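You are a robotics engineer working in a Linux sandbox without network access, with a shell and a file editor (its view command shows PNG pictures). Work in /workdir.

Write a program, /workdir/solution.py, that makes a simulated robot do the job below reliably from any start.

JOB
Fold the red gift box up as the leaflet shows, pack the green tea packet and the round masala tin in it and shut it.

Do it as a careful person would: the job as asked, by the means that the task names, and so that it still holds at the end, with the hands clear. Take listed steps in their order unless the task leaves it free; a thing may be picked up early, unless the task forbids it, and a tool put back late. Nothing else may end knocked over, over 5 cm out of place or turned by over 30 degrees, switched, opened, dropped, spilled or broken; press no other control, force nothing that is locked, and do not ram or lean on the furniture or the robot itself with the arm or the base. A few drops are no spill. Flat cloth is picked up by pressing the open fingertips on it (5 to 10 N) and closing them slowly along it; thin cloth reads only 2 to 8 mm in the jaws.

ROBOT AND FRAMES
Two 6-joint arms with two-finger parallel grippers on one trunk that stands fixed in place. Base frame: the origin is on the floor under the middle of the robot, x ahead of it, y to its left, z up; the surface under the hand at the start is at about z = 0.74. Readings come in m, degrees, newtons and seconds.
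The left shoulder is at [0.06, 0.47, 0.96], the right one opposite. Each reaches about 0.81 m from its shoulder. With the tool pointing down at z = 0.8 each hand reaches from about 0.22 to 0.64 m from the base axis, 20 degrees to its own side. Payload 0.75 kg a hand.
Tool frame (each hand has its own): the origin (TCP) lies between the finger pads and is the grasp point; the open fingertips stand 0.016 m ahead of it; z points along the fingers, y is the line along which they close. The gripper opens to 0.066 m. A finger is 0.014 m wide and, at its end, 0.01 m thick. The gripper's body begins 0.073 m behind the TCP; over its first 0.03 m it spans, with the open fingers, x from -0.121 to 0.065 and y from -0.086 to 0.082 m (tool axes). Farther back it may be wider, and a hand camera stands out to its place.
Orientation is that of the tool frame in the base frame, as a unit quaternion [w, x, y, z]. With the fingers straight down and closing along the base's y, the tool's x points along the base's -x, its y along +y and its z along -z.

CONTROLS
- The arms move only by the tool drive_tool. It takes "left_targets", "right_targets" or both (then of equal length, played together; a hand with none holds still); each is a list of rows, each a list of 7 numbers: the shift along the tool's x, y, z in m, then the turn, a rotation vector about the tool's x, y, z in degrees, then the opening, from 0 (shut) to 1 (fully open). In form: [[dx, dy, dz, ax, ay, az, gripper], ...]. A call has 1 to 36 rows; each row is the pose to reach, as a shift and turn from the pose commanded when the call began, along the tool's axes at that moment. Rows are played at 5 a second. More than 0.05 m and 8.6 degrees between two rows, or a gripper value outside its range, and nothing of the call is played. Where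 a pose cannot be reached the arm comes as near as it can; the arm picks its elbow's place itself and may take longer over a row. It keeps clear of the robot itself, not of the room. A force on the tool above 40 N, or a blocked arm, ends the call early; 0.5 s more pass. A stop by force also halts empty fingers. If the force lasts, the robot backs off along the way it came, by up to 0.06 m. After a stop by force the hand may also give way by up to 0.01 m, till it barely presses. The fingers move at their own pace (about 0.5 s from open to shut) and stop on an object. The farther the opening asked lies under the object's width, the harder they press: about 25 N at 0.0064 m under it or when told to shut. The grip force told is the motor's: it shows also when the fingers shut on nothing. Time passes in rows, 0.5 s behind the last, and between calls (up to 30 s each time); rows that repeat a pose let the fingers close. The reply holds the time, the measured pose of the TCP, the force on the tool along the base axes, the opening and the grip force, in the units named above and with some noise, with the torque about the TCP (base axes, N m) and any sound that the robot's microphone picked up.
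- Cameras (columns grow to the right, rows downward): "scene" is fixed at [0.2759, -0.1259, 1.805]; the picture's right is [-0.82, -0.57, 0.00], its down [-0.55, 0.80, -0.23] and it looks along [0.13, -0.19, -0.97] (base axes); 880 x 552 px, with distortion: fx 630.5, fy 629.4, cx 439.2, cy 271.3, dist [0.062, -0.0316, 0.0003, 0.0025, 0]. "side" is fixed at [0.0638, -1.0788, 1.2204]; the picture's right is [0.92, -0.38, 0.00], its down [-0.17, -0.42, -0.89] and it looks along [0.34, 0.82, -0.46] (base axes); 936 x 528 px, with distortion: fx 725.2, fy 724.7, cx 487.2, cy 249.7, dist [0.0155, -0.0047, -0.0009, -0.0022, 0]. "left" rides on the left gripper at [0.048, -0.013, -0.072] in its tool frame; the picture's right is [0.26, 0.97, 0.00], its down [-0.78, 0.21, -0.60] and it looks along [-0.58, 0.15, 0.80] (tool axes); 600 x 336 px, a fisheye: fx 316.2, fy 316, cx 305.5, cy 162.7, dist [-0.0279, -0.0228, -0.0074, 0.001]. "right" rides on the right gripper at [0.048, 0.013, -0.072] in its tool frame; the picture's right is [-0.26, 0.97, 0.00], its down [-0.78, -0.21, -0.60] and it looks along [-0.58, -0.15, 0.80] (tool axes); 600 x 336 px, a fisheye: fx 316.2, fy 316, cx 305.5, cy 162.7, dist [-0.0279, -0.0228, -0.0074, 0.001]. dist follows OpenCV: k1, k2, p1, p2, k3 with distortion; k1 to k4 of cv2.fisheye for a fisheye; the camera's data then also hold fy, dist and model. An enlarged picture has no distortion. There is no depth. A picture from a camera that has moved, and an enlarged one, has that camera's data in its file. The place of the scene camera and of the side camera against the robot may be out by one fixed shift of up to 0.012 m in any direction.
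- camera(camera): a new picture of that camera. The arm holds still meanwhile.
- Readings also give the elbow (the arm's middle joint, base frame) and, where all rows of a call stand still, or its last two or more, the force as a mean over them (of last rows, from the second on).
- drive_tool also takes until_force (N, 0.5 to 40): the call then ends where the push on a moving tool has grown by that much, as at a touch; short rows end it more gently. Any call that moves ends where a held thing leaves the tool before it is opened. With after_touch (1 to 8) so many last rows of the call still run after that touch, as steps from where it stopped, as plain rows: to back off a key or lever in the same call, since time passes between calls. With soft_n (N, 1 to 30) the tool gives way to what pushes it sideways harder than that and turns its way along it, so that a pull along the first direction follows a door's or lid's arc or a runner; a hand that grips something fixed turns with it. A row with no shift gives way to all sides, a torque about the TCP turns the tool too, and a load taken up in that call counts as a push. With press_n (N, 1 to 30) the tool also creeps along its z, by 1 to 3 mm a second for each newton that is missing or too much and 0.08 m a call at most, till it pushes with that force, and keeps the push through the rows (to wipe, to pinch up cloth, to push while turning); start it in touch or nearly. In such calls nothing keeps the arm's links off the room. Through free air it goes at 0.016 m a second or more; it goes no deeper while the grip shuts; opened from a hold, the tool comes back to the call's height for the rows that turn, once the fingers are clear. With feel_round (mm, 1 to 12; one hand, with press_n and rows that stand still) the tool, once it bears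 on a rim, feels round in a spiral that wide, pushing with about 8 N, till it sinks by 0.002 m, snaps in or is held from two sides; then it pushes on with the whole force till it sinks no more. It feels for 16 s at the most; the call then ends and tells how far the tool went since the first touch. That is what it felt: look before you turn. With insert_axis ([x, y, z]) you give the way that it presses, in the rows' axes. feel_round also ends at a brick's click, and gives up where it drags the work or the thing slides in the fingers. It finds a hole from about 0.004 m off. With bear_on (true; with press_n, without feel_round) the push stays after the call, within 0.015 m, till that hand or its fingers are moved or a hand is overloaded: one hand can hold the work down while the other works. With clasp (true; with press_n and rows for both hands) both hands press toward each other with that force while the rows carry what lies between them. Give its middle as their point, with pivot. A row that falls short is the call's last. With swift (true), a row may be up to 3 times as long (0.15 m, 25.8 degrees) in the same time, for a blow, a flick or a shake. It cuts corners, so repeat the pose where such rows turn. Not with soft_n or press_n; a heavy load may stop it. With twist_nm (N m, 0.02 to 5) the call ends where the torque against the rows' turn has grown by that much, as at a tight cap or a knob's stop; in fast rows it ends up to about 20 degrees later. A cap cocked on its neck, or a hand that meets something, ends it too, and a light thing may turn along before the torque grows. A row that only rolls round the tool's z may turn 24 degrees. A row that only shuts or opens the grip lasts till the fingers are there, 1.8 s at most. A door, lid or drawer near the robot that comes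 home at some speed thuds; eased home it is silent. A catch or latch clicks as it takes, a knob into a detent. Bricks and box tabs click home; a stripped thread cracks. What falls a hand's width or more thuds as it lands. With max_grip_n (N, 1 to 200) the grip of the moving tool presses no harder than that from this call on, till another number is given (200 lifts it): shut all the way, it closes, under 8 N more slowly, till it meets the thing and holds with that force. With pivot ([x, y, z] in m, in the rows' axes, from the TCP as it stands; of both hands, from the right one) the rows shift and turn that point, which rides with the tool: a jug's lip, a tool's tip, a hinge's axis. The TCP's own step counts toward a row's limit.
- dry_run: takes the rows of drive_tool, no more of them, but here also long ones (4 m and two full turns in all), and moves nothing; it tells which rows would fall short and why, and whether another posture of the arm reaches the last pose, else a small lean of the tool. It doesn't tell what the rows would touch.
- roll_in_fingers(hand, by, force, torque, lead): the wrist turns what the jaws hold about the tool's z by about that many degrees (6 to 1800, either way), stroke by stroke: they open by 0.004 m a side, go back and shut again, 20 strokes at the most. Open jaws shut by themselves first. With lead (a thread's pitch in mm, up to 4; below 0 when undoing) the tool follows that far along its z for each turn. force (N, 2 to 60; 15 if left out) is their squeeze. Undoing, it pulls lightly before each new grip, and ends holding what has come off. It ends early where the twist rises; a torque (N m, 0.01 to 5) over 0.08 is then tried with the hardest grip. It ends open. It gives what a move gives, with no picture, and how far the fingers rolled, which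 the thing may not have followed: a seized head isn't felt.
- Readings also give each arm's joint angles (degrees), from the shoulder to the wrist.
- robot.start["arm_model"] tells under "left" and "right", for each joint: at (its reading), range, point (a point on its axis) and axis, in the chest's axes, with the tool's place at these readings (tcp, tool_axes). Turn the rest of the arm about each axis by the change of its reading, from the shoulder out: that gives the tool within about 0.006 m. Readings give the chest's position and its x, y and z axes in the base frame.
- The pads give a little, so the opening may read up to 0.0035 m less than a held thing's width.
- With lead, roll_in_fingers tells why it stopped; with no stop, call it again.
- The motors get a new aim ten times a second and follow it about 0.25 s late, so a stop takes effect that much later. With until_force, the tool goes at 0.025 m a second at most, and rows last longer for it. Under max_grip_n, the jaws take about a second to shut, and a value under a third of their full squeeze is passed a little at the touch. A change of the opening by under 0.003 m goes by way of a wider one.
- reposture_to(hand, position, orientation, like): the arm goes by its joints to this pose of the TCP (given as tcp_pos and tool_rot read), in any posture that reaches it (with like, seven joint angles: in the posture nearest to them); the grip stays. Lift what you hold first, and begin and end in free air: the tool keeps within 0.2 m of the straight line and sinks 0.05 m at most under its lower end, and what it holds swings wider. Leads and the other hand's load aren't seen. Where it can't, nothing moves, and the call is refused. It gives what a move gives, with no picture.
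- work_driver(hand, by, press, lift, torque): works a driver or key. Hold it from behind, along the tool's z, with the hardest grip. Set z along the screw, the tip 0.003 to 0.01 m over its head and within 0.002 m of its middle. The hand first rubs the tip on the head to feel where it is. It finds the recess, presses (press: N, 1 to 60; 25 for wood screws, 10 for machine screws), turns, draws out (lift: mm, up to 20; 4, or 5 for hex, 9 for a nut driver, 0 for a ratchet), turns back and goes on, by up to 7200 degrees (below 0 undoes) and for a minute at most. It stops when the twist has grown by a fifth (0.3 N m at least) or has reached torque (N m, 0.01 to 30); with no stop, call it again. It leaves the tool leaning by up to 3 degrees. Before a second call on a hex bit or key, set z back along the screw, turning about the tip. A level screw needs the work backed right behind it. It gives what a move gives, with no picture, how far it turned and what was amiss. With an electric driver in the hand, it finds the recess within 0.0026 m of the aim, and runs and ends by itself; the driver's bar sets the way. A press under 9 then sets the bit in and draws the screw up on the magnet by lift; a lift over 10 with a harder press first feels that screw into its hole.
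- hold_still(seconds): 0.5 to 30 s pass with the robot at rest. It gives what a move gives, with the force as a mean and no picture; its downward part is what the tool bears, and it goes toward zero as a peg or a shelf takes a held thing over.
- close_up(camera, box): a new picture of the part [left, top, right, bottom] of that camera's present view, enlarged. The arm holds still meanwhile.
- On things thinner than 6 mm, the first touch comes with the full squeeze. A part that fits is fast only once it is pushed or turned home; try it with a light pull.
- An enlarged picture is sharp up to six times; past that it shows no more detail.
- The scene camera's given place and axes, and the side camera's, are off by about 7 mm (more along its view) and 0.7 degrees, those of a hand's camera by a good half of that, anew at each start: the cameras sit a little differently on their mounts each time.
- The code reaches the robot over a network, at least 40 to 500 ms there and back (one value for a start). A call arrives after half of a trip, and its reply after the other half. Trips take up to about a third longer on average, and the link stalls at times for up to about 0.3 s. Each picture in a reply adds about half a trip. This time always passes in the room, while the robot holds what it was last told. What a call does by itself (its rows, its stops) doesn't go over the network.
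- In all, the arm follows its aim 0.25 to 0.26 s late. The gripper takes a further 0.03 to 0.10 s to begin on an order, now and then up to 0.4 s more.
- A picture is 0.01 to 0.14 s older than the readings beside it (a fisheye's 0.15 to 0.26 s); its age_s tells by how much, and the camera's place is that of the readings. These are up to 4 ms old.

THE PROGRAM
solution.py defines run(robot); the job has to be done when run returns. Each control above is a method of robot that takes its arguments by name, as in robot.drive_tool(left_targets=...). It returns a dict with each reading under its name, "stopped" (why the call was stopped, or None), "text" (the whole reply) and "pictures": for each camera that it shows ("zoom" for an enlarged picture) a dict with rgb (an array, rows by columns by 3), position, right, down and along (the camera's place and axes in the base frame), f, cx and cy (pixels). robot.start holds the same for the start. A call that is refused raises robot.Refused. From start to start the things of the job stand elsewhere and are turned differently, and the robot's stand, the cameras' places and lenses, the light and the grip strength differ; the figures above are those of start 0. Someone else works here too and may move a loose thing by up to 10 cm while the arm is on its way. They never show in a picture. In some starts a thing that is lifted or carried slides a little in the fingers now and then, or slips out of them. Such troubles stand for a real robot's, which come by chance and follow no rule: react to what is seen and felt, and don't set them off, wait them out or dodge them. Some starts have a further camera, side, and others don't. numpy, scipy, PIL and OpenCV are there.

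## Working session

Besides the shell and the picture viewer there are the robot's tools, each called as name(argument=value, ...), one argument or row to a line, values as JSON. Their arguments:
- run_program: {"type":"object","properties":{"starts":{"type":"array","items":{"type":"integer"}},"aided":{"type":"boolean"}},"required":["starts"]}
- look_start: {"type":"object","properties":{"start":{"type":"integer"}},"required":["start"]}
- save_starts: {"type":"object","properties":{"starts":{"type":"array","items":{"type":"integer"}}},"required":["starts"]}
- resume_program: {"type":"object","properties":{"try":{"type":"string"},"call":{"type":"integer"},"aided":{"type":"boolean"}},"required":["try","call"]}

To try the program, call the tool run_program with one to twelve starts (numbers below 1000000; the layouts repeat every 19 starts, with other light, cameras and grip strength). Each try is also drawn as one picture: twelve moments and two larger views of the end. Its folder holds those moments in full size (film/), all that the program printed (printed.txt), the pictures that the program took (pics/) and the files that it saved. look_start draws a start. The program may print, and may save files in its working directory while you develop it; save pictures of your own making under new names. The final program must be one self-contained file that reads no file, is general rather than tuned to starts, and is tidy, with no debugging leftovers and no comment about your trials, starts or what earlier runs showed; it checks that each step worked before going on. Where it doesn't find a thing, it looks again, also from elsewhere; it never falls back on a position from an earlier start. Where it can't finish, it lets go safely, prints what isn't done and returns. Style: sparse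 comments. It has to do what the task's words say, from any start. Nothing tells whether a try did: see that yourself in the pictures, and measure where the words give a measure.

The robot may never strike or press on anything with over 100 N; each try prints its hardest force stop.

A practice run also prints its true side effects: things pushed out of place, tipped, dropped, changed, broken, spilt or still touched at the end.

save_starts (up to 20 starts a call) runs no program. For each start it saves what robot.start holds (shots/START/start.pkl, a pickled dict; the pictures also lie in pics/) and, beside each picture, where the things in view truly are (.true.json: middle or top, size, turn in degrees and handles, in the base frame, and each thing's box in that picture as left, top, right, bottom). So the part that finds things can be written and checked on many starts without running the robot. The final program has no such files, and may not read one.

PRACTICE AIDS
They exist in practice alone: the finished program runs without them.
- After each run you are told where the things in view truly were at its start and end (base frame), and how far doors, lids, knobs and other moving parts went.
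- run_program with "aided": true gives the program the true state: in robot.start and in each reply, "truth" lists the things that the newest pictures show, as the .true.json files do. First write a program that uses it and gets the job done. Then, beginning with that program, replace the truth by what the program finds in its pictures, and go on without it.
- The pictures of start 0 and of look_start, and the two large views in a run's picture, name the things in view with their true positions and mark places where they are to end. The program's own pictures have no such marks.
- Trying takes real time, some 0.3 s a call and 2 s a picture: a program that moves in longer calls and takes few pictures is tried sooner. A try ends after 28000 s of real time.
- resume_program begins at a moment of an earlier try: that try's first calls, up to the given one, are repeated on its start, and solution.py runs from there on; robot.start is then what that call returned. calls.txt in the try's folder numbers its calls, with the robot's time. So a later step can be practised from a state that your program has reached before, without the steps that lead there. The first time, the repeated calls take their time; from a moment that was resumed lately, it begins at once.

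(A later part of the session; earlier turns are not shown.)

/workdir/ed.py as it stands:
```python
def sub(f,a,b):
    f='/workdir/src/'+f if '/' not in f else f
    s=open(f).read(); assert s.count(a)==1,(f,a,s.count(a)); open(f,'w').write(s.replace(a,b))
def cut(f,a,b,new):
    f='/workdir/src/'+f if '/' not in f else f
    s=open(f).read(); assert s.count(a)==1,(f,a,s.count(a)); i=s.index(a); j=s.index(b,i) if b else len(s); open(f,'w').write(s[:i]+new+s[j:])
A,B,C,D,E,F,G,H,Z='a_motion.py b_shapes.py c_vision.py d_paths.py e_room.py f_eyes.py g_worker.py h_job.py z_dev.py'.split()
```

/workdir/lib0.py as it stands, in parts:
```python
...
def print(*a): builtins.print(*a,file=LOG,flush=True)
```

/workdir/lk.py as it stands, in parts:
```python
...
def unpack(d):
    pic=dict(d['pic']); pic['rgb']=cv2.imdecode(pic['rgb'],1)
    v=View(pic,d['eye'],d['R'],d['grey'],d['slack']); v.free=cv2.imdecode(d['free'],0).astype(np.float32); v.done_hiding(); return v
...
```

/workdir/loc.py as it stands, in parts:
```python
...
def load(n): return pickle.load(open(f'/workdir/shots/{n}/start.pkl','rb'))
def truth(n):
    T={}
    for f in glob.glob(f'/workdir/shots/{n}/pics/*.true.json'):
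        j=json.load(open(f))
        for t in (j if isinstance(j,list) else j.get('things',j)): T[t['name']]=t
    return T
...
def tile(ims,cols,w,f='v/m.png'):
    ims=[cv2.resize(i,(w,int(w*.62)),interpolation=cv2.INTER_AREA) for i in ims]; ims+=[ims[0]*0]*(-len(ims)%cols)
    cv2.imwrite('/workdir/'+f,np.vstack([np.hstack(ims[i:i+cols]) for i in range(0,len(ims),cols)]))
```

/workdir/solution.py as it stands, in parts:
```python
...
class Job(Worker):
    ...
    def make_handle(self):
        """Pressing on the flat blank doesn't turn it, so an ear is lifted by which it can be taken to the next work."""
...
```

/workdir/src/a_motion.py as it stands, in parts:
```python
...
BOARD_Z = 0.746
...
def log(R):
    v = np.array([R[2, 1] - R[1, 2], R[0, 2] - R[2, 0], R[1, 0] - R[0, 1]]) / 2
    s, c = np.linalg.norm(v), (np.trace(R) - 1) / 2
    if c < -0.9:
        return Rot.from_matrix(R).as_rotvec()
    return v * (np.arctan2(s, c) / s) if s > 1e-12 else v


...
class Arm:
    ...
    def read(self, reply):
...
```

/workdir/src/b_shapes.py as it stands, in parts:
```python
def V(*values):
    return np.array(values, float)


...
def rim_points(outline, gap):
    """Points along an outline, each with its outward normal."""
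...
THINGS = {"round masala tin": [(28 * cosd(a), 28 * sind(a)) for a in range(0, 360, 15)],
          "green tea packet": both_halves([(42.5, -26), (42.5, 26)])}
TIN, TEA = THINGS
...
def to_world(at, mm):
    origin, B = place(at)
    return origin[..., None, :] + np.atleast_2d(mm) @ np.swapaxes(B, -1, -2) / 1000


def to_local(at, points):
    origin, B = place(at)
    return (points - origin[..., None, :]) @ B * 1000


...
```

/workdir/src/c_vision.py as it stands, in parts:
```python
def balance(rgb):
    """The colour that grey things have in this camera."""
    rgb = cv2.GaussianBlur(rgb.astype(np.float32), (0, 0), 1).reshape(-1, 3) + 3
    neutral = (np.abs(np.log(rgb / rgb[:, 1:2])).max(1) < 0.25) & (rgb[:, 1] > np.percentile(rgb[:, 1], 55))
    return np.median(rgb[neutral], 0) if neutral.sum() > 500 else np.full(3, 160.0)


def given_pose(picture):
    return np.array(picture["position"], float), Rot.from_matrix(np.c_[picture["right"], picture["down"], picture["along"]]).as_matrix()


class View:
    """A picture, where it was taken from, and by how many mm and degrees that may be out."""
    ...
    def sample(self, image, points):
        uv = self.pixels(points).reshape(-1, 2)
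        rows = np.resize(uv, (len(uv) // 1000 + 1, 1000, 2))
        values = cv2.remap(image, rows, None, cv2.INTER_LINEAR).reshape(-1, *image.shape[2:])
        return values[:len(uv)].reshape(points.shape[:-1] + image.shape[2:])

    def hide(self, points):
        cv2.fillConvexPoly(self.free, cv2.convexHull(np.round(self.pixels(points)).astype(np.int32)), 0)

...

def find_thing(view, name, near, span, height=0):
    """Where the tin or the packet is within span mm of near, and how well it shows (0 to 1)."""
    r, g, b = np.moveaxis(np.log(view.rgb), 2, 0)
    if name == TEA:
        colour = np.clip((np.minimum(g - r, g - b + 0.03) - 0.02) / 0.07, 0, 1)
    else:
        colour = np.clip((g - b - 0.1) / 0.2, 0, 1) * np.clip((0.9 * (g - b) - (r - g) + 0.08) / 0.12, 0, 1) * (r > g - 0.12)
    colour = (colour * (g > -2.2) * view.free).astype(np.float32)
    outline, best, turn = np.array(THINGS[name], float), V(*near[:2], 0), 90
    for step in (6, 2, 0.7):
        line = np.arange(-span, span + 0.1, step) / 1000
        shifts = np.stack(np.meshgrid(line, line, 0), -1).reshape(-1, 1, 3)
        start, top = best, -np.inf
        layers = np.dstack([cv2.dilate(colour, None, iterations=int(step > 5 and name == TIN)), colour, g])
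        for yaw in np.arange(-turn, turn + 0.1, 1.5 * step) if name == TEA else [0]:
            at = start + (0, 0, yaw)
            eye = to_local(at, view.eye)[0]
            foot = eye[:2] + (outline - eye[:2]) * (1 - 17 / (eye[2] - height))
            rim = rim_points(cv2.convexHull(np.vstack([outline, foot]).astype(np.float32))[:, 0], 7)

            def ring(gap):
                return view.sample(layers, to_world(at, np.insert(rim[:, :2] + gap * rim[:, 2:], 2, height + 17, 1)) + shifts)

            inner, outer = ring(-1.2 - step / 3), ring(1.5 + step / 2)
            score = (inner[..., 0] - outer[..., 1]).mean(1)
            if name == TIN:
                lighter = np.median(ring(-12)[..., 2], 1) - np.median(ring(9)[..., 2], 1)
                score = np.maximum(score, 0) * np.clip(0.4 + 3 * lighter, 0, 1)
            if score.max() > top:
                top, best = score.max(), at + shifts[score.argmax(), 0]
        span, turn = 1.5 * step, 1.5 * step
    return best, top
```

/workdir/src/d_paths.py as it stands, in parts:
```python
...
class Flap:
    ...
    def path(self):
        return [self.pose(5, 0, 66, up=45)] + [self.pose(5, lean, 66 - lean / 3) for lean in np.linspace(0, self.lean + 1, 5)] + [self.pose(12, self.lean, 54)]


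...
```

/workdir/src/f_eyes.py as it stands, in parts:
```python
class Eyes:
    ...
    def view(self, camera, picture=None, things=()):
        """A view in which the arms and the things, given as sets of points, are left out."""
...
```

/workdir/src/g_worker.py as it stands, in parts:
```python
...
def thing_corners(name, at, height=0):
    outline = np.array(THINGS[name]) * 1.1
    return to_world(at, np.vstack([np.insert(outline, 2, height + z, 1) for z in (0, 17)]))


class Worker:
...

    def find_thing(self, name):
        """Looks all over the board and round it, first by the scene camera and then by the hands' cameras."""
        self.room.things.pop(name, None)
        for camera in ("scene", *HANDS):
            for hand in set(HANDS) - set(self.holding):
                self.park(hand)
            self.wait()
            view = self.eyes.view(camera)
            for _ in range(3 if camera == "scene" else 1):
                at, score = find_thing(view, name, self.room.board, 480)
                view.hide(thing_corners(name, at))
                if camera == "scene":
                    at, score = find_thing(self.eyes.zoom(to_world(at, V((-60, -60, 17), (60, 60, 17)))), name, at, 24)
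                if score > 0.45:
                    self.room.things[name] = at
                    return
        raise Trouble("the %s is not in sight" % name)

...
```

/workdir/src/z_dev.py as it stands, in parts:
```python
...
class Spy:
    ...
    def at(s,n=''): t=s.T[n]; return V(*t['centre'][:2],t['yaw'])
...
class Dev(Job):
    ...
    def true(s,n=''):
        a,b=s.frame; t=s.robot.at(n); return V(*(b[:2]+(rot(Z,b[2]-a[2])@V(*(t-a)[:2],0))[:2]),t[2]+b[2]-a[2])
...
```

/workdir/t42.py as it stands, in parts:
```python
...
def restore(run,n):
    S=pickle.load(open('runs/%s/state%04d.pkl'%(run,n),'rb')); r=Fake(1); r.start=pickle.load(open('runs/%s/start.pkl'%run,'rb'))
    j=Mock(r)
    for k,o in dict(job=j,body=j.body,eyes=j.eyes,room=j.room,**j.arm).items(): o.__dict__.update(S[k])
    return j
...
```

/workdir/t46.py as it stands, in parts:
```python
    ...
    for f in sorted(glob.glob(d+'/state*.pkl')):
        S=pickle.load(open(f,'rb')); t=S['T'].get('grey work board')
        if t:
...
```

```bash
cd /workdir && grep -n "def make_handle" -A22 solution.py | cut -c1-170; cat > t48.py <<'EOF'
from t42 import *
for n in (139,184):
    j=restore('085_start48',n); print(j.angles,j.tries)
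    j.bring=lambda *a,**k: None; j.lift_ear=lambda *a: print('LIFT',a)
    try: j.make_handle()
    except Trouble as e: print(e)
EOF
OMP_NUM_THREADS=1 python3 t48.py; sed -n '/^STEP 3/,$p' runs/085_start48/log.txt | sed -n 14,22p | cut -c1-200
```

```text
1854:    def make_handle(self):
1855-        """Pressing on the flat blank doesn't turn it, so an ear is lifted by which it can be taken to the next work."""
1856-        if has_handle(self.angles):
1857-            return True
1858-        ears, choices = [("front", 1), ("back", 1), ("front", -1)], []
1859-        for hand, (wall, s) in product(HANDS, [(wall, s) for wall, s in ears if self.angle((wall + " ear", s)) > 6] or ears):
1860-            team = [(hand, [flap.path() for flap in ear_flaps(wall, s)]), (hand, ear_grips(wall, s, 30))]
1861-            for cost, station, _ in good_stations(self.room, self.at, self.angles, [team], None)[:1]:
1862-                cramped = team_margin(self.room, team, station[None], self.angles)[0] < 4
1863-                choices.append((cost + 100 * ((hand == "left") + cramped + self.tries[hand, wall, s] // 3), hand, wall, s, station, team))
1864-        for _, hand, wall, s, station, team in sorted(choices, key=lambda choice: choice[0]):
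1865-            lifted = {(wall + " ear", s): 30}
1866-            try:
1867-                plan_station(self.room, station, lifted, self.wall_teams("front", lifted)[2], WALL_PLACES["front"])
1868-            except NoRoom:
1869-                continue
1870-            self.bring([team])
1871-            return self.lift_ear(hand, wall, s)
1872-        raise NoRoom("no ear is in reach")
1873-
1874-    def raise_wall(self, wall):
1875-        """A lifted ear serves as the handle."""
1876-        angle = self.angle(wall)
{} Counter()
LIFT ('right', 'back', 1)
{('inner', 1): np.float64(72.0), ('front ear', -1): np.float64(0.3060541183683919)} Counter({('right', 'front', -1): 1})
no ear is in reach
  TEXT 179 right hand out of reach, approached as far as the arm can: row 1 (row 1: the arm would meet the robot's body; short by 0.023 m and 1.0 degrees)
   look 184 t392 426/523 e 0.6 -0.7 0.0  | 
STEP 3 make_handle call 184 t392
  TROUBLE 184 no ear is in reach ['make_handle']
   look 188 t411 422/541 e 0.6 -0.8 0.0  | 
STEP 3 make_handle call 188 t411
  TROUBLE 188 no ear is in reach ['make_handle']
   look 192 t429 419/539 e 0.9 -0.3 0.0  | 
STEP 3 make_handle call 192 t429
```

```bash
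cd /workdir && cat lk.py; ls runs/085_start48/*.pkl | tr '\n' ' '; ls runs/085_start50/pics | head -8;  ls runs/085_start50/*.pkl | head -30 | tr '\n' ' '
```

```text
from loc import *
def short(n): return n[0] if isinstance(n,str) else ''.join(w[0] for w in n[0].split())+'+-'[n[1]<0]
def unpack(d):
    pic=dict(d['pic']); pic['rgb']=cv2.imdecode(pic['rgb'],1)
    v=View(pic,d['eye'],d['R'],d['grey'],d['slack']); v.free=cv2.imdecode(d['free'],0).astype(np.float32); v.done_hiding(); return v
def get(run,n):
    L=pickle.load(open('/workdir/runs/%s/look%04d.pkl'%(run,n),'rb')); L['v']=[unpack(d) for d in L['views']]; return L
track0=track
def track(L):
    A=dict(L['angles'])
    for s in (1,-1):
        if is_rolled(A,s): A.update(rolled_side(s))
    fit=Fit(L['v'],L['at'],A)
    if L['mode']=='glance': fit.refine({name:1.5 for name in L['angles']},(10,7,5,3.5,2.5,2),slack=3)
    else:
        lid=L['angles'].get('lid',0); fit=track0(L['v'],L['at'],A,L['unsure']+[between('lid',lid-10,lid+10,2)]*bool(L['angles'].get('back',0)>20),35)
    return fit
def show(A): return ' '.join('%s%.0f'%(short(k),a) for k,a in A.items() if abs(a)>1.5)
if __name__=='__main__':
    ims=[]
    for n in map(int,sys.argv[2:]):
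        L=get(sys.argv[1],n); fit=track(L); print(n,'est',show(fit.angles),'\n   true',show(L['tangles']),[int(c.sum()) for c in fit.score()])
        ims+=[draw(fit,k,1.5) for k in range(len(fit.views))]
    tile(ims,2,800)
runs/085_start48/look0144.pkl runs/085_start48/look0156.pkl runs/085_start48/look0163.pkl runs/085_start48/look0184.pkl runs/085_start48/look0188.pkl runs/085_start48/look0192.pkl runs/085_start48/look0196.pkl runs/085_start48/look0200.pkl runs/085_start48/look0204.pkl runs/085_start48/look0208.pkl runs/085_start48/start.pkl runs/085_start48/state0000.pkl runs/085_start48/state0064.pkl runs/085_start48/state0094.pkl runs/085_start48/state0139.pkl runs/085_start48/state0184.pkl runs/085_start48/state0188.pkl runs/085_start48/state0192.pkl runs/085_start48/state0196.pkl runs/085_start48/state0200.pkl runs/085_start48/state0204.pkl runs/085_start48/state0208.pkl runs/085_start48/thing0067z.pkl runs/085_start48/thing0068z.pkl runs/085_start48/thing0071z.pkl runs/085_start48/thing0076.pkl 000_left.json
000_left.png
000_right.json
000_right.png
000_scene.json
000_scene.png
000_side.json
000_side.png
runs/085_start50/look0076.pkl runs/085_start50/look0090.pkl runs/085_start50/look0104.pkl runs/085_start50/look0118.pkl runs/085_start50/look0132.pkl runs/085_start50/look0146.pkl runs/085_start50/look0160.pkl runs/085_start50/start.pkl runs/085_start50/state0000.pkl runs/085_start50/state0063.pkl runs/085_start50/state0076.pkl runs/085_start50/state0090.pkl runs/085_start50/state0104.pkl runs/085_start50/state0118.pkl runs/085_start50/state0132.pkl runs/085_start50/state0146.pkl runs/085_start50/state0160.pkl runs/085_start50/thing0066z.pkl runs/085_start50/thing0067z.pkl runs/085_start50/thing0068z.pkl runs/085_start50/thing0080z.pkl runs/085_start50/thing0081z.pkl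 runs/085_start50/thing0082z.pkl runs/085_start50/thing0094z.pkl runs/085_start50/thing0095z.pkl runs/085_start50/thing0096z.pkl runs/085_start50/thing0108z.pkl runs/085_start50/thing0109z.pkl runs/085_start50/thing0110z.pkl runs/085_start50/thing0122z.pkl 
```

```bash
cd /workdir && python3 - <<'EOF'
from loc import *
ims=[]
for s in (50,51,52,48):
    fs=sorted(glob.glob('runs/085_start%d/pics/*scene.png'%s)); print(s,[f.split('/')[-1] for f in fs][:8])
    ims.append(cv2.imread(fs[min(3,len(fs)-1)]))
tile(ims,2,800)
EOF
```

```text
50 ['000_scene.png', '007_scene.png', '081_scene.png', '084_scene.png', '100_scene.png', '116_scene.png', '131_scene.png', '146_scene.png']
51 ['000_scene.png', '007_scene.png', '080_scene.png', '083_scene.png', '100_scene.png', '118_scene.png', '135_scene.png', '152_scene.png']
52 ['000_scene.png', '007_scene.png', '082_scene.png', '085_scene.png', '088_scene.png', '092_scene.png', '142_scene.png', '190_scene.png']
48 ['000_scene.png', '007_scene.png', '081_scene.png', '084_scene.png', '088_scene.png', '117_scene.png', '119_scene.png', '168_scene.png']
```

View /workdir/v/m.png

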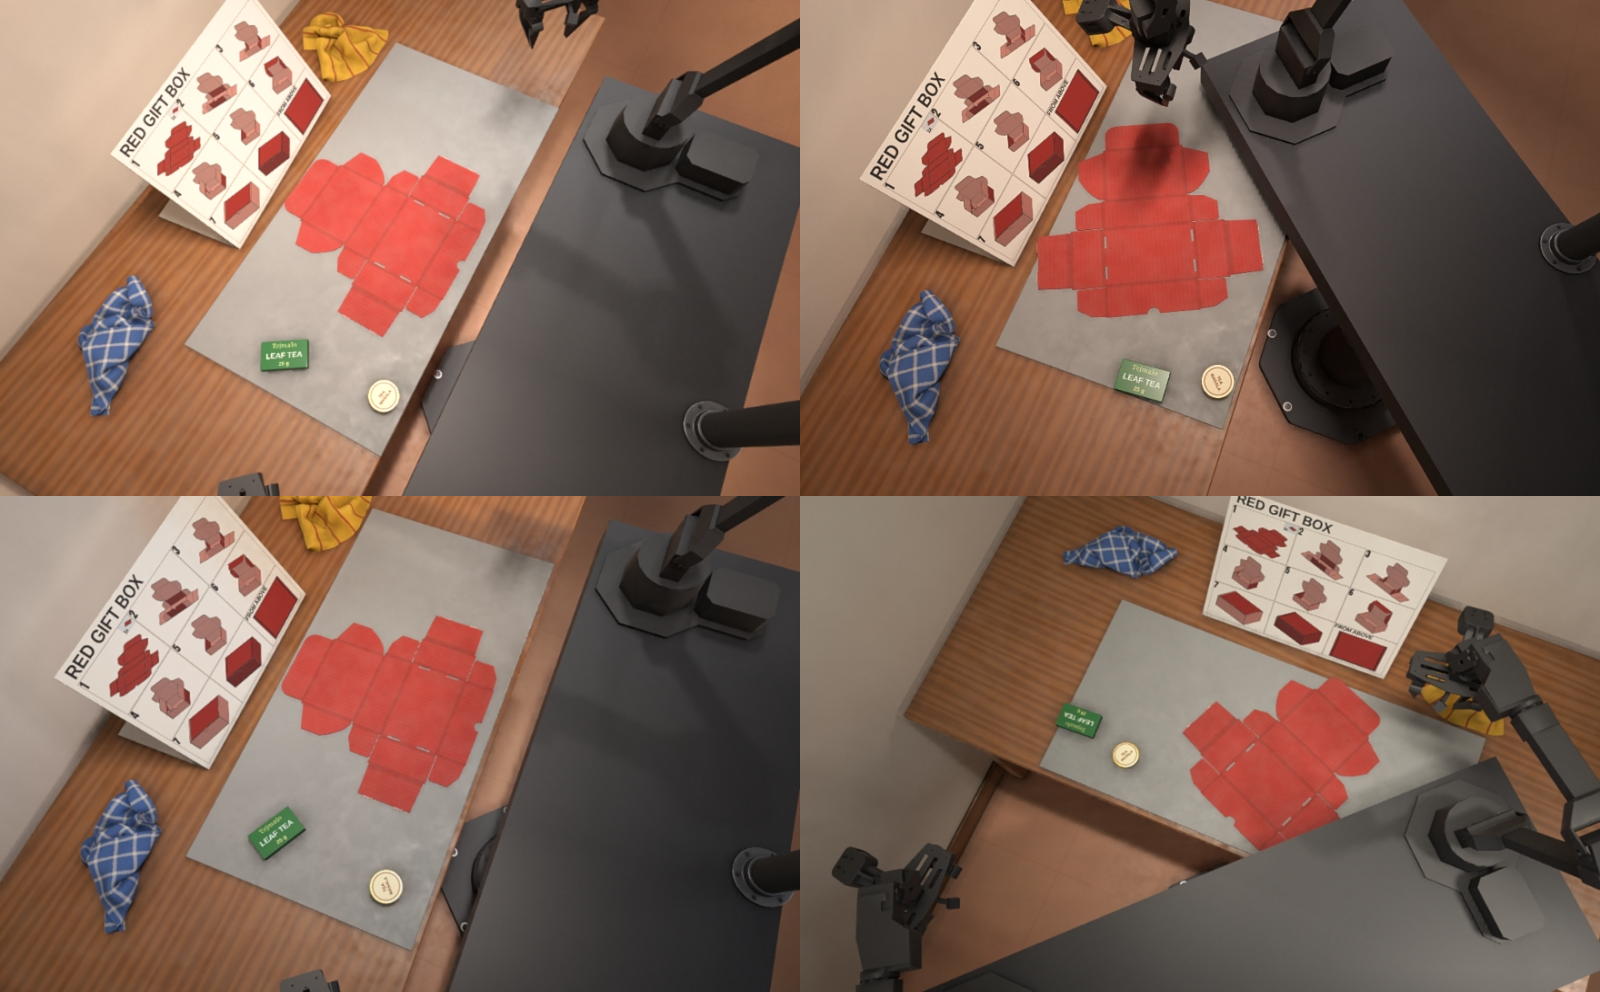

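```bash
cd /workdir && grep -n "THINGS =" -B2 -A2 src/b_shapes.py; cat > th.py <<'EOF'
from lk import *
def things(pats,name=None):
    for p in pats:
        for f in sorted(glob.glob('runs/%s/thing*.pkl'%p)):
            D=pickle.load(open(f,'rb'))
            if D['true'] is None or (name and D['name']!=name): continue
            D['f']=f; yield D
def crop(v,at,h,n=110,half=.045):
    u=np.linspace(-half,half,n); x,y=np.meshgrid(u,u); P=np.dstack([at[0]+x,at[1]+y,np.full(x.shape,BOARD_Z+(h+17)/1000)])
    return v.sample(v.picture['rgb'],P)[...,::-1].copy()
if __name__=='__main__':
    ims=[]; seen=set()
    for D in things(['085*','084*','082*'],TIN):
        key=D['f'].split('/')[1],D['span'],D['view']['slack'][0]
        if key in seen or np.abs(D['near'][:2]-D['true'][:2]).max()>.03: continue
        seen.add(key); v=unpack(D['view']); at,sc=find_thing(v,TIN,D['near'],D['span'],D['height']); im=crop(v,D['true'],D['height'])
        cv2.putText(im,'%s %d %.2f'%(key[0][-2:],D['span'],sc),(1,10),0,.36,(255,0,0),1); ims.append(im)
    ims+=[ims[0]*0]*(-len(ims)%13); cv2.imwrite('v/m.png',np.vstack([np.hstack(ims[i:i+13]) for i in range(0,len(ims),13)]))
EOF
OMP_NUM_THREADS=1 python3 th.py
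```

```text
92-EDGES = np.vstack([np.insert(rim_points(panel[3], 5), 4, k, 1) for k, panel in enumerate(PANELS.values())])
93-LABELS = label_map()
94:THINGS = {"round masala tin": [(28 * cosd(a), 28 * sind(a)) for a in range(0, 360, 15)],
95-          "green tea packet": both_halves([(42.5, -26), (42.5, 26)])}
96-TIN, TEA = THINGS
```

View /workdir/v/m.png

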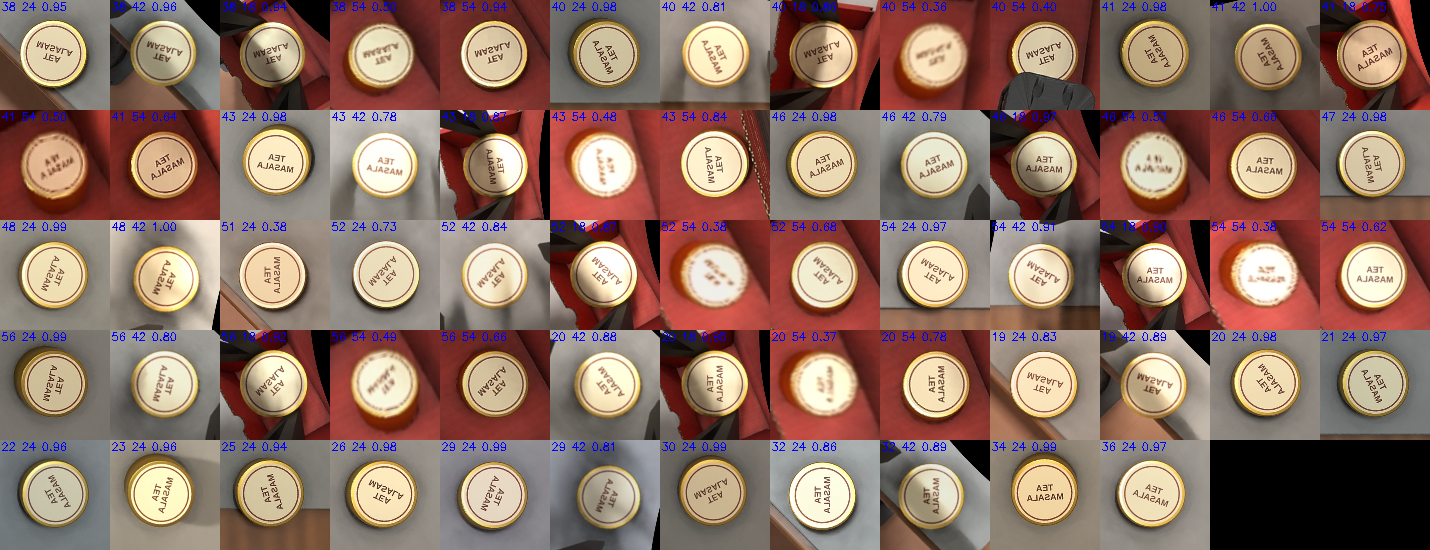

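save_starts(
  starts=[50,51,52,100,101,102,103,104,105,106,107,108,109,110,111,112,113,114,115,116],
)

```text
shots/50: start.pkl, pics/000_scene.true.json, pics/000_right.true.json, pics/000_left.true.json, pics/000_side.true.json
shots/51: start.pkl, pics/000_scene.true.json, pics/000_right.true.json, pics/000_left.true.json, pics/000_side.true.json
shots/52: start.pkl, pics/000_scene.true.json, pics/000_right.true.json, pics/000_left.true.json, pics/000_side.true.json
shots/100: start.pkl, pics/000_scene.true.json, pics/000_right.true.json, pics/000_left.true.json, pics/000_side.true.json
shots/101: start.pkl, pics/000_scene.true.json, pics/000_right.true.json, pics/000_left.true.json, pics/000_side.true.json
shots/102: start.pkl, pics/000_scene.true.json, pics/000_right.true.json, pics/000_left.true.json, pics/000_side.true.json
shots/103: start.pkl, pics/000_scene.true.json, pics/000_right.true.json, pics/000_left.true.json, pics/000_side.true.json
shots/104: start.pkl, pics/000_scene.true.json, pics/000_right.true.json, pics/000_left.true.json, pics/000_side.true.json
shots/105: start.pkl, pics/000_scene.true.json, pics/000_right.true.json, pics/000_left.true.json, pics/000_side.true.json
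shots/106: start.pkl, pics/000_scene.true.json, pics/000_right.true.json, pics/000_left.true.json, pics/000_side.true.json
shots/107: start.pkl, pics/000_scene.true.json, pics/000_right.true.json, pics/000_left.true.json, pics/000_side.true.json
shots/108: start.pkl, pics/000_scene.true.json, pics/000_right.true.json, pics/000_left.true.json, pics/000_side.true.json
shots/109: start.pkl, pics/000_scene.true.json, pics/000_right.true.json, pics/000_left.true.json, pics/000_side.true.json
shots/110: start.pkl, pics/000_scene.true.json, pics/000_right.true.json, pics/000_left.true.json, pics/000_side.true.json
shots/111: start.pkl, pics/000_scene.true.json, pics/000_right.true.json, pics/000_left.true.json, pics/000_side.true.json
shots/112: start.pkl, pics/000_scene.true.json, pics/000_right.true.json, pics/000_left.true.json, pics/000_side.true.json
shots/113: start.pkl, pics/000_scene.true.json, pics/000_right.true.json, pics/000_left.true.json, pics/000_side.true.json
shots/114: start.pkl, pics/000_scene.true.json, pics/000_right.true.json, pics/000_left.true.json, pics/000_side.true.json
shots/115: start.pkl, pics/000_scene.true.json, pics/000_right.true.json, pics/000_left.true.json, pics/000_side.true.json
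shots/116: start.pkl, pics/000_scene.true.json, pics/000_right.true.json, pics/000_left.true.json, pics/000_side.true.json
```

save_starts(
  starts=[117,118,119,120,121,122,123,124,125,126,127,128,129,130,131,132,133,134,135,136],
)

```text
shots/117: start.pkl, pics/000_scene.true.json, pics/000_right.true.json, pics/000_left.true.json, pics/000_side.true.json
shots/118: start.pkl, pics/000_scene.true.json, pics/000_right.true.json, pics/000_left.true.json, pics/000_side.true.json
shots/119: start.pkl, pics/000_scene.true.json, pics/000_right.true.json, pics/000_left.true.json, pics/000_side.true.json
shots/120: start.pkl, pics/000_scene.true.json, pics/000_right.true.json, pics/000_left.true.json, pics/000_side.true.json
shots/121: start.pkl, pics/000_scene.true.json, pics/000_right.true.json, pics/000_left.true.json, pics/000_side.true.json
shots/122: start.pkl, pics/000_scene.true.json, pics/000_right.true.json, pics/000_left.true.json, pics/000_side.true.json
shots/123: start.pkl, pics/000_scene.true.json, pics/000_right.true.json, pics/000_left.true.json, pics/000_side.true.json
shots/124: start.pkl, pics/000_scene.true.json, pics/000_right.true.json, pics/000_left.true.json, pics/000_side.true.json
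shots/125: start.pkl, pics/000_scene.true.json, pics/000_right.true.json, pics/000_left.true.json, pics/000_side.true.json
shots/126: start.pkl, pics/000_scene.true.json, pics/000_right.true.json, pics/000_left.true.json, pics/000_side.true.json
shots/127: start.pkl, pics/000_scene.true.json, pics/000_right.true.json, pics/000_left.true.json, pics/000_side.true.json
shots/128: start.pkl, pics/000_scene.true.json, pics/000_right.true.json, pics/000_left.true.json, pics/000_side.true.json
shots/129: start.pkl, pics/000_scene.true.json, pics/000_right.true.json, pics/000_left.true.json, pics/000_side.true.json
shots/130: start.pkl, pics/000_scene.true.json, pics/000_right.true.json, pics/000_left.true.json, pics/000_side.true.json
shots/131: start.pkl, pics/000_scene.true.json, pics/000_right.true.json, pics/000_left.true.json, pics/000_side.true.json
shots/132: start.pkl, pics/000_scene.true.json, pics/000_right.true.json, pics/000_left.true.json, pics/000_side.true.json
shots/133: start.pkl, pics/000_scene.true.json, pics/000_right.true.json, pics/000_left.true.json, pics/000_side.true.json
shots/134: start.pkl, pics/000_scene.true.json, pics/000_right.true.json, pics/000_left.true.json, pics/000_side.true.json
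shots/135: start.pkl, pics/000_scene.true.json, pics/000_right.true.json, pics/000_left.true.json, pics/000_side.true.json
shots/136: start.pkl, pics/000_scene.true.json, pics/000_right.true.json, pics/000_left.true.json, pics/000_side.true.json
```

```bash
cd /workdir && python3 - <<'EOF'
from ed import *
s=open('src/'+C).read()
i=s.index('def find_thing')
open('old_find.py','w').write(s[i:].replace('def find_thing','def old_find'))
open('src/'+C,'w').write(s[:i]+'''def find_thing(view, name, near, span, height=0):
    """Where the tin or the packet is within span mm of near, and how well it shows (0 to 1)."""
    r, g, b = np.moveaxis(np.log(view.rgb), 2, 0)
    green = np.clip((np.minimum(g - r, g - b + 0.03) - 0.02) / 0.07, 0, 1) * (g > -2.2)
    pale = (np.abs(g - b - 0.2) < 0.45) & (np.abs(r - g - 0.15) < 0.35) & (g > -1)
    layers = np.dstack([green * view.free] * 2 if name == TEA else [g, g - b, pale * view.free]).astype(np.float32)
    outline, best, turn = np.array(THINGS[name], float), V(*near[:2], 0), 90
    for step in (6, 2, 0.7):
        line = np.arange(-span, span + 0.1, step) / 1000
        shifts = np.stack(np.meshgrid(line, line, 0), -1).reshape(-1, 1, 3)
        start, top = best, -np.inf
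        for yaw in np.arange(-turn, turn + 0.1, 1.5 * step) if name == TEA else [0]:
            at = start + (0, 0, yaw)
            eye = to_local(at, view.eye)[0]
            foot = eye[:2] + (outline - eye[:2]) * (1 - 17 / (eye[2] - height) * (name == TEA))
            rim = rim_points(cv2.convexHull(np.vstack([outline, foot]).astype(np.float32))[:, 0], 7)

            def ring(gap):
                return view.sample(layers, to_world(at, np.insert(rim[:, :2] + gap * rim[:, 2:], 2, height + 17, 1)) + shifts)

            if name == TEA:
                score = (ring(-1.2 - step / 3) - ring(1.5 + step / 2))[..., 0].mean(1)
            else:
                # The tin's top is lighter than what lies round it, or at least its rim is yellower.
                edge, label = ring(-1.6 - step / 2) - ring(1.2 + step / 2), ring(-10)
                score = np.clip(np.maximum(edge[..., 0], 0.6 * edge[..., 1]) / 0.2, -0.5, 1).mean(1).clip(0) * label[..., 2].mean(1)
                score *= np.clip(0.5 + 5 * np.percentile(label[..., 0] - ring(6 + step / 2)[..., 0], 30, axis=1), 0, 1)
            if score.max() > top:
                top, best = score.max(), at + shifts[score.argmax(), 0]
        span, turn = 1.5 * step, 1.5 * step
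    return best, top
''')
EOF
cat > t49.py <<'EOF'
from th import *
exec(open('old_find.py').read())
import os
def cases():
    for d in sorted(glob.glob('shots/*'),key=lambda d:int(d[6:])):
        n=int(d[6:]); S=load(n); T={}
        for m in range(n%19,140,19):
            if os.path.exists('shots/%d'%m): T={**truth(m),**T} if m!=n else {**T,**truth(n)}
        own={t['name']:t for t in (lambda j: j if isinstance(j,list) else j.get('things',j))(json.load(open(d+'/pics/000_scene.true.json')))}
        p=S['pictures']['scene']; yield 's%d'%n,View(p,*given_pose(p),balance(p['rgb']),(1.5,.2)),own,T
    for d in sorted(glob.glob('runs/08[25]_*')):
        S=pickle.load(open(d+'/start.pkl','rb')); p=dict(S['pictures']['scene']); grey=balance(p['rgb']); n=int(d.split('start')[1]); T={}
        for m in range(n%19,140,19):
            if os.path.exists('shots/%d'%m): T={**truth(m),**T}
        p['rgb']=cv2.imread(sorted(glob.glob(d+'/pics/*scene.png'))[2])[...,::-1].copy()
        yield 'r%d'%n,View(p,*given_pose(p),grey,(1.5,.2)),T,T
if __name__=='__main__':
  name=TIN if sys.argv[1]=='tin' else TEA
  if sys.argv[2]=='whole':
    out=[]; ims=[]
    for tag,v,own,T in cases():
        at,sc=find_thing(v,name,tat(T['grey work board']),480); t=tat(T[name]) if name in T else V(9,9,0); e=1000*np.linalg.norm((at-t)[:2])
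        if e<25 and name==TIN:
            v.hide(thing_corners(name,at)); a2,s2=find_thing(v,name,tat(T['grey work board']),480)
        else: s2=0
        out.append('%s%s:%.2f%s'%(tag,'' if name in own else '(hid)',sc,'/%.2f'%s2*(s2>.2) if e<25 else '!'))
        if e>25 and name in own or e<25 and sc<.55: im=crop(v,t,0,120,.06); cv2.putText(im,out[-1],(1,10),0,.4,(255,0,0),1); ims.append(im)
    print(*out)
    if ims: ims+=[ims[0]*0]*(-len(ims)%10); cv2.imwrite('v/w.png',np.vstack([np.hstack(ims[i:i+10]) for i in range(0,len(ims),10)]))
  else:
    R={}
    for D in things(['085*','084*','082*'],name):
        v=unpack(D['view']); there=np.abs(D['near'][:2]-D['true'][:2]).max()<D['span']/1000+.004
        row=[]
        for f in (old_find,find_thing):
            at,sc=f(v,name,D['near'],D['span'],D['height']); row+=[sc,1000*np.linalg.norm((at-D['true'])[:2])]
        R.setdefault((D['span'],D['view']['slack'][0]>1,there),[]).append(row)
    for k,r in sorted(R.items()):
        r=np.array(r); print(k,len(r),*['%s %s'%(n,np.percentile(r[:,i],[0,10,50,90,100]).round(2)) for i,n in enumerate(('old','e','NEW','e'))])
EOF
export OMP_NUM_THREADS=1; (python3 t49.py tin dumps > a.txt 2>&1 &); time python3 t49.py tin whole; cat a.txt
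```

```text
Traceback (most recent call last):
  File "/workdir/t49.py", line 26, in <module>
    out.append('%s%s:%.2f%s'%(tag,'' if name in own else '(hid)',sc,'/%.2f'%s2*(s2>.2) if e<25 else '!'))
                                                                    ~~~~~~~~~~^^~~~~~~
TypeError: can't multiply sequence by non-int of type 'numpy.bool'

real	0m3.347s
user	0m2.458s
sys	0m0.582s
```

```bash
cd /workdir && sed -i "s/s2\*(s2>.2)/s2*int(s2>.2)/" t49.py; export OMP_NUM_THREADS=1; time python3 t49.py tin whole; cat a.txt
```

```text
s0:1.00/0.80 s1:1.00/0.62 s2:0.51! s3:1.00/0.43 s4:1.00/0.58 s5:0.82! s6:0.69! s7:1.00/0.70 s8:0.61/0.46 s9:1.00/0.62 s10:1.00/0.58 s11:0.85/0.54 s12:1.00/0.61 s13:0.95/0.69 s14:0.48! s15:1.00/0.81 s16:1.00/0.55 s17:0.95/0.66 s18:1.00/0.47 s19:0.96! s20:1.00/0.76 s21:1.00/0.59 s22:1.00/0.63 s23:0.97/0.54 s24:1.00/0.77 s25:1.00/0.65 s26:0.92/0.61 s27:1.00/0.71 s28:1.00/0.79 s29:1.00/0.67 s30:0.89/0.54 s31:0.96/0.57 s32:0.74/0.55 s33:0.99/0.63 s34:0.57! s35:0.70! s36:1.00/0.62 s37:0.61! s50:1.00/0.55 s51:1.00/0.59 s52:1.00/0.71 s100:1.00/0.66 s101:1.00/0.69 s102:1.00/0.65 s103:0.69/0.61 s104:1.00/0.57 s105:1.00/0.73 s106:1.00/0.48 s107:1.00/0.51 s108:1.00/0.55 s109:1.00/0.63 s110:1.00/0.58 s111:1.00/0.57 s112:0.95/0.67 s113:1.00/0.67 s114:1.00/0.61 s115:0.72! s116:1.00/0.60 s117:1.00/0.58 s118:0.95/0.50 s119:0.95/0.69 s120:1.00/0.59 s121:0.84! s122:1.00/0.49 s123:0.77! s124:1.00/0.61 s125:1.00/0.53 s126:1.00/0.64 s127:0.89/0.73 s128:0.79! s129:0.88/0.67 s130:1.00/0.50 s131:1.00/0.66 s132:0.74! s133:1.00/0.70 s134:1.00/0.76 s135:0.97! s136:1.00/0.66 r19:1.00/0.61 r20:1.00/0.62 r21:1.00/0.57 r22:1.00/0.48 r23:0.97/0.58 r25:1.00/0.60 r26:1.00/0.36 r29:1.00/0.49 r30:1.00/0.63 r32:1.00/0.56 r34:0.99/0.60 r36:1.00/0.62 r38:1.00/0.67 r40:1.00/0.45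 r41:1.00/0.57 r43:1.00/0.69 r46:1.00/0.52 r47:1.00/0.42 r48:1.00/0.60 r50:1.00/0.56 r51:1.00/0.59 r52:1.00/0.49 r54:1.00/0.64 r56:0.99/0.43
(18, False, np.True_) 9 old [0.75 0.84 0.9  0.95 0.97] e [0.09 0.37 0.99 2.4  2.44] NEW [1. 1. 1. 1. 1.] e [0.73 0.84 2.82 3.25 3.33]
(24, True, np.False_) 44 old [0.09 0.1  0.15 0.23 0.29] e [114.09 752.06 795.89 863.47 865.53] NEW [0.01 0.04 0.08 0.2  0.28] e [ 97.62 715.38 787.9  858.38 866.27]
(24, True, np.True_) 43 old [0.38 0.38 0.73 0.99 0.99] e [0.37 0.82 1.37 2.84 3.61] NEW [0.76 1.   1.   1.   1.  ] e [1.69 1.94 3.   4.59 6.84]
(42, False, np.True_) 14 old [0.78 0.79 0.86 0.99 1.  ] e [0.44 0.49 2.33 3.79 3.94] NEW [1. 1. 1. 1. 1.] e [0.67 1.05 2.36 3.51 3.99]
(54, False, np.True_) 19 old [0.11 0.17 0.37 0.5  0.53] e [0.96 2.36 6.68 8.7  9.15] NEW [0.14 0.42 0.6  1.   1.  ] e [ 1.68  2.53  3.78  7.09 10.22]
(54, True, np.True_) 19 old [0.02 0.39 0.54 0.79 0.94] e [ 0.5   0.7   1.29  2.94 76.69] NEW [0.11 0.48 0.56 1.   1.  ] e [ 2.11  2.44  2.88  3.36 78.79]
real	2m21.357s
user	2m4.778s
sys	0m24.190s
```

```bash
cd /workdir; ls; wc src/*.py; cat mk.sh; cat e70.py; cat ed.py
```

```text
a.txt
an1.py
an2.py
an3.py
an4.py
an5.py
b.txt
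calib
e1.py
e10.py
e11.py
e12.py
e13.py
e14.py
e15.py
e16.py
e17.py
e18.py
e19.py
e2.py
e20.py
e21.py
e22.py
e23.py
e24.py
e25.py
e26.py
e27.py
e28.py
e29.py
e3.py
e30.py
e31.py
e32.py
e33.py
e34.py
e35.py
e36.py
e37.py
e38.py
e39.py
e4.py
e40.py
e41.py
e42.py
e43.py
e44.py
e5.py
e50.py
e51.py
e52.py
e53.py
e54.py
e55.py
e6.py
e60.py
e61.py
e62.py
e63.py
e64.py
e65.py
e66.py
e7.py
e70.py
e8.py
e9.py
ed.py
fits.pkl
kin.py
lg.sh
lib0.py
lk.py
loc.py
log.txt
mk.sh
mkcal.py
mock.py
mockA.txt
mockB.txt
montage.py
old_find.py
p1.py
p10.py
p11.py
p12.py
p13.py
p2.py
p3.py
p4.py
p5.py
p6.py
p7.py
p8.py
p9.py
pics
rect.py
reg.py
runs
shots
sm.py
solution.py
src
src_bak_0010
src_bak_0055
src_bak_0110
src_bak_1815
src_bak_1935
src_bak_2000
src_old_dev.py
start0
t1.py
t10.py
t10b.py
t11.py
t12.py
t13.py
t14.py
t15.py
t16.py
t17.py
t18.py
t19.py
t2.py
t20.py
t21.py
t21b.py
t21c.py
t22.py
t23.py
t24.py
t25.py
t26.py
t27.py
t28.py
t3.py
t30.py
t31.py
t32.py
t33.py
t34.py
t35.py
t4.py
t40.py
t41.py
t42.py
t43.pkl
t43.py
t44.py
t45.py
t46.py
t47.py
t48.py
t49.py
t5.py
t6.py
t7.py
t8.py
t9.py
tal.sh
th.py
v
vis.py
   279   1614  11755 src/a_motion.py
   136    751   5346 src/b_shapes.py
   335   2685  18998 src/c_vision.py
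   345   2757  17024 src/d_paths.py
   237   1629  12672 src/e_room.py
    91    615   5059 src/f_eyes.py
   343   1944  17188 src/g_worker.py
   498   2668  24865 src/h_job.py
   147    616   9472 src/z_dev.py
  2411  15279 122379 total
cat src/[a-y]_*.py src/z_dev.py $1 > solution.py
grep -E "^(def|class) " solution.py | sed -E 's/^(def|class) ([A-Za-z_0-9]+).*/\2/' | sort | uniq -d | grep -v "^find_thing$" | sed 's/^/DUPLICATE /'
python3 -m pyflakes solution.py 2>/dev/null | head -5
def run(robot):
    global AID, MAXT, MAXFAIL
    AID=False; MAXT=2600; MAXFAIL=7
    dev_run(robot)
def sub(f,a,b):
    f='/workdir/src/'+f if '/' not in f else f
    s=open(f).read(); assert s.count(a)==1,(f,a,s.count(a)); open(f,'w').write(s.replace(a,b))
def cut(f,a,b,new):
    f='/workdir/src/'+f if '/' not in f else f
    s=open(f).read(); assert s.count(a)==1,(f,a,s.count(a)); i=s.index(a); j=s.index(b,i) if b else len(s); open(f,'w').write(s[:i]+new+s[j:])
A,B,C,D,E,F,G,H,Z='a_motion.py b_shapes.py c_vision.py d_paths.py e_room.py f_eyes.py g_worker.py h_job.py z_dev.py'.split()
```

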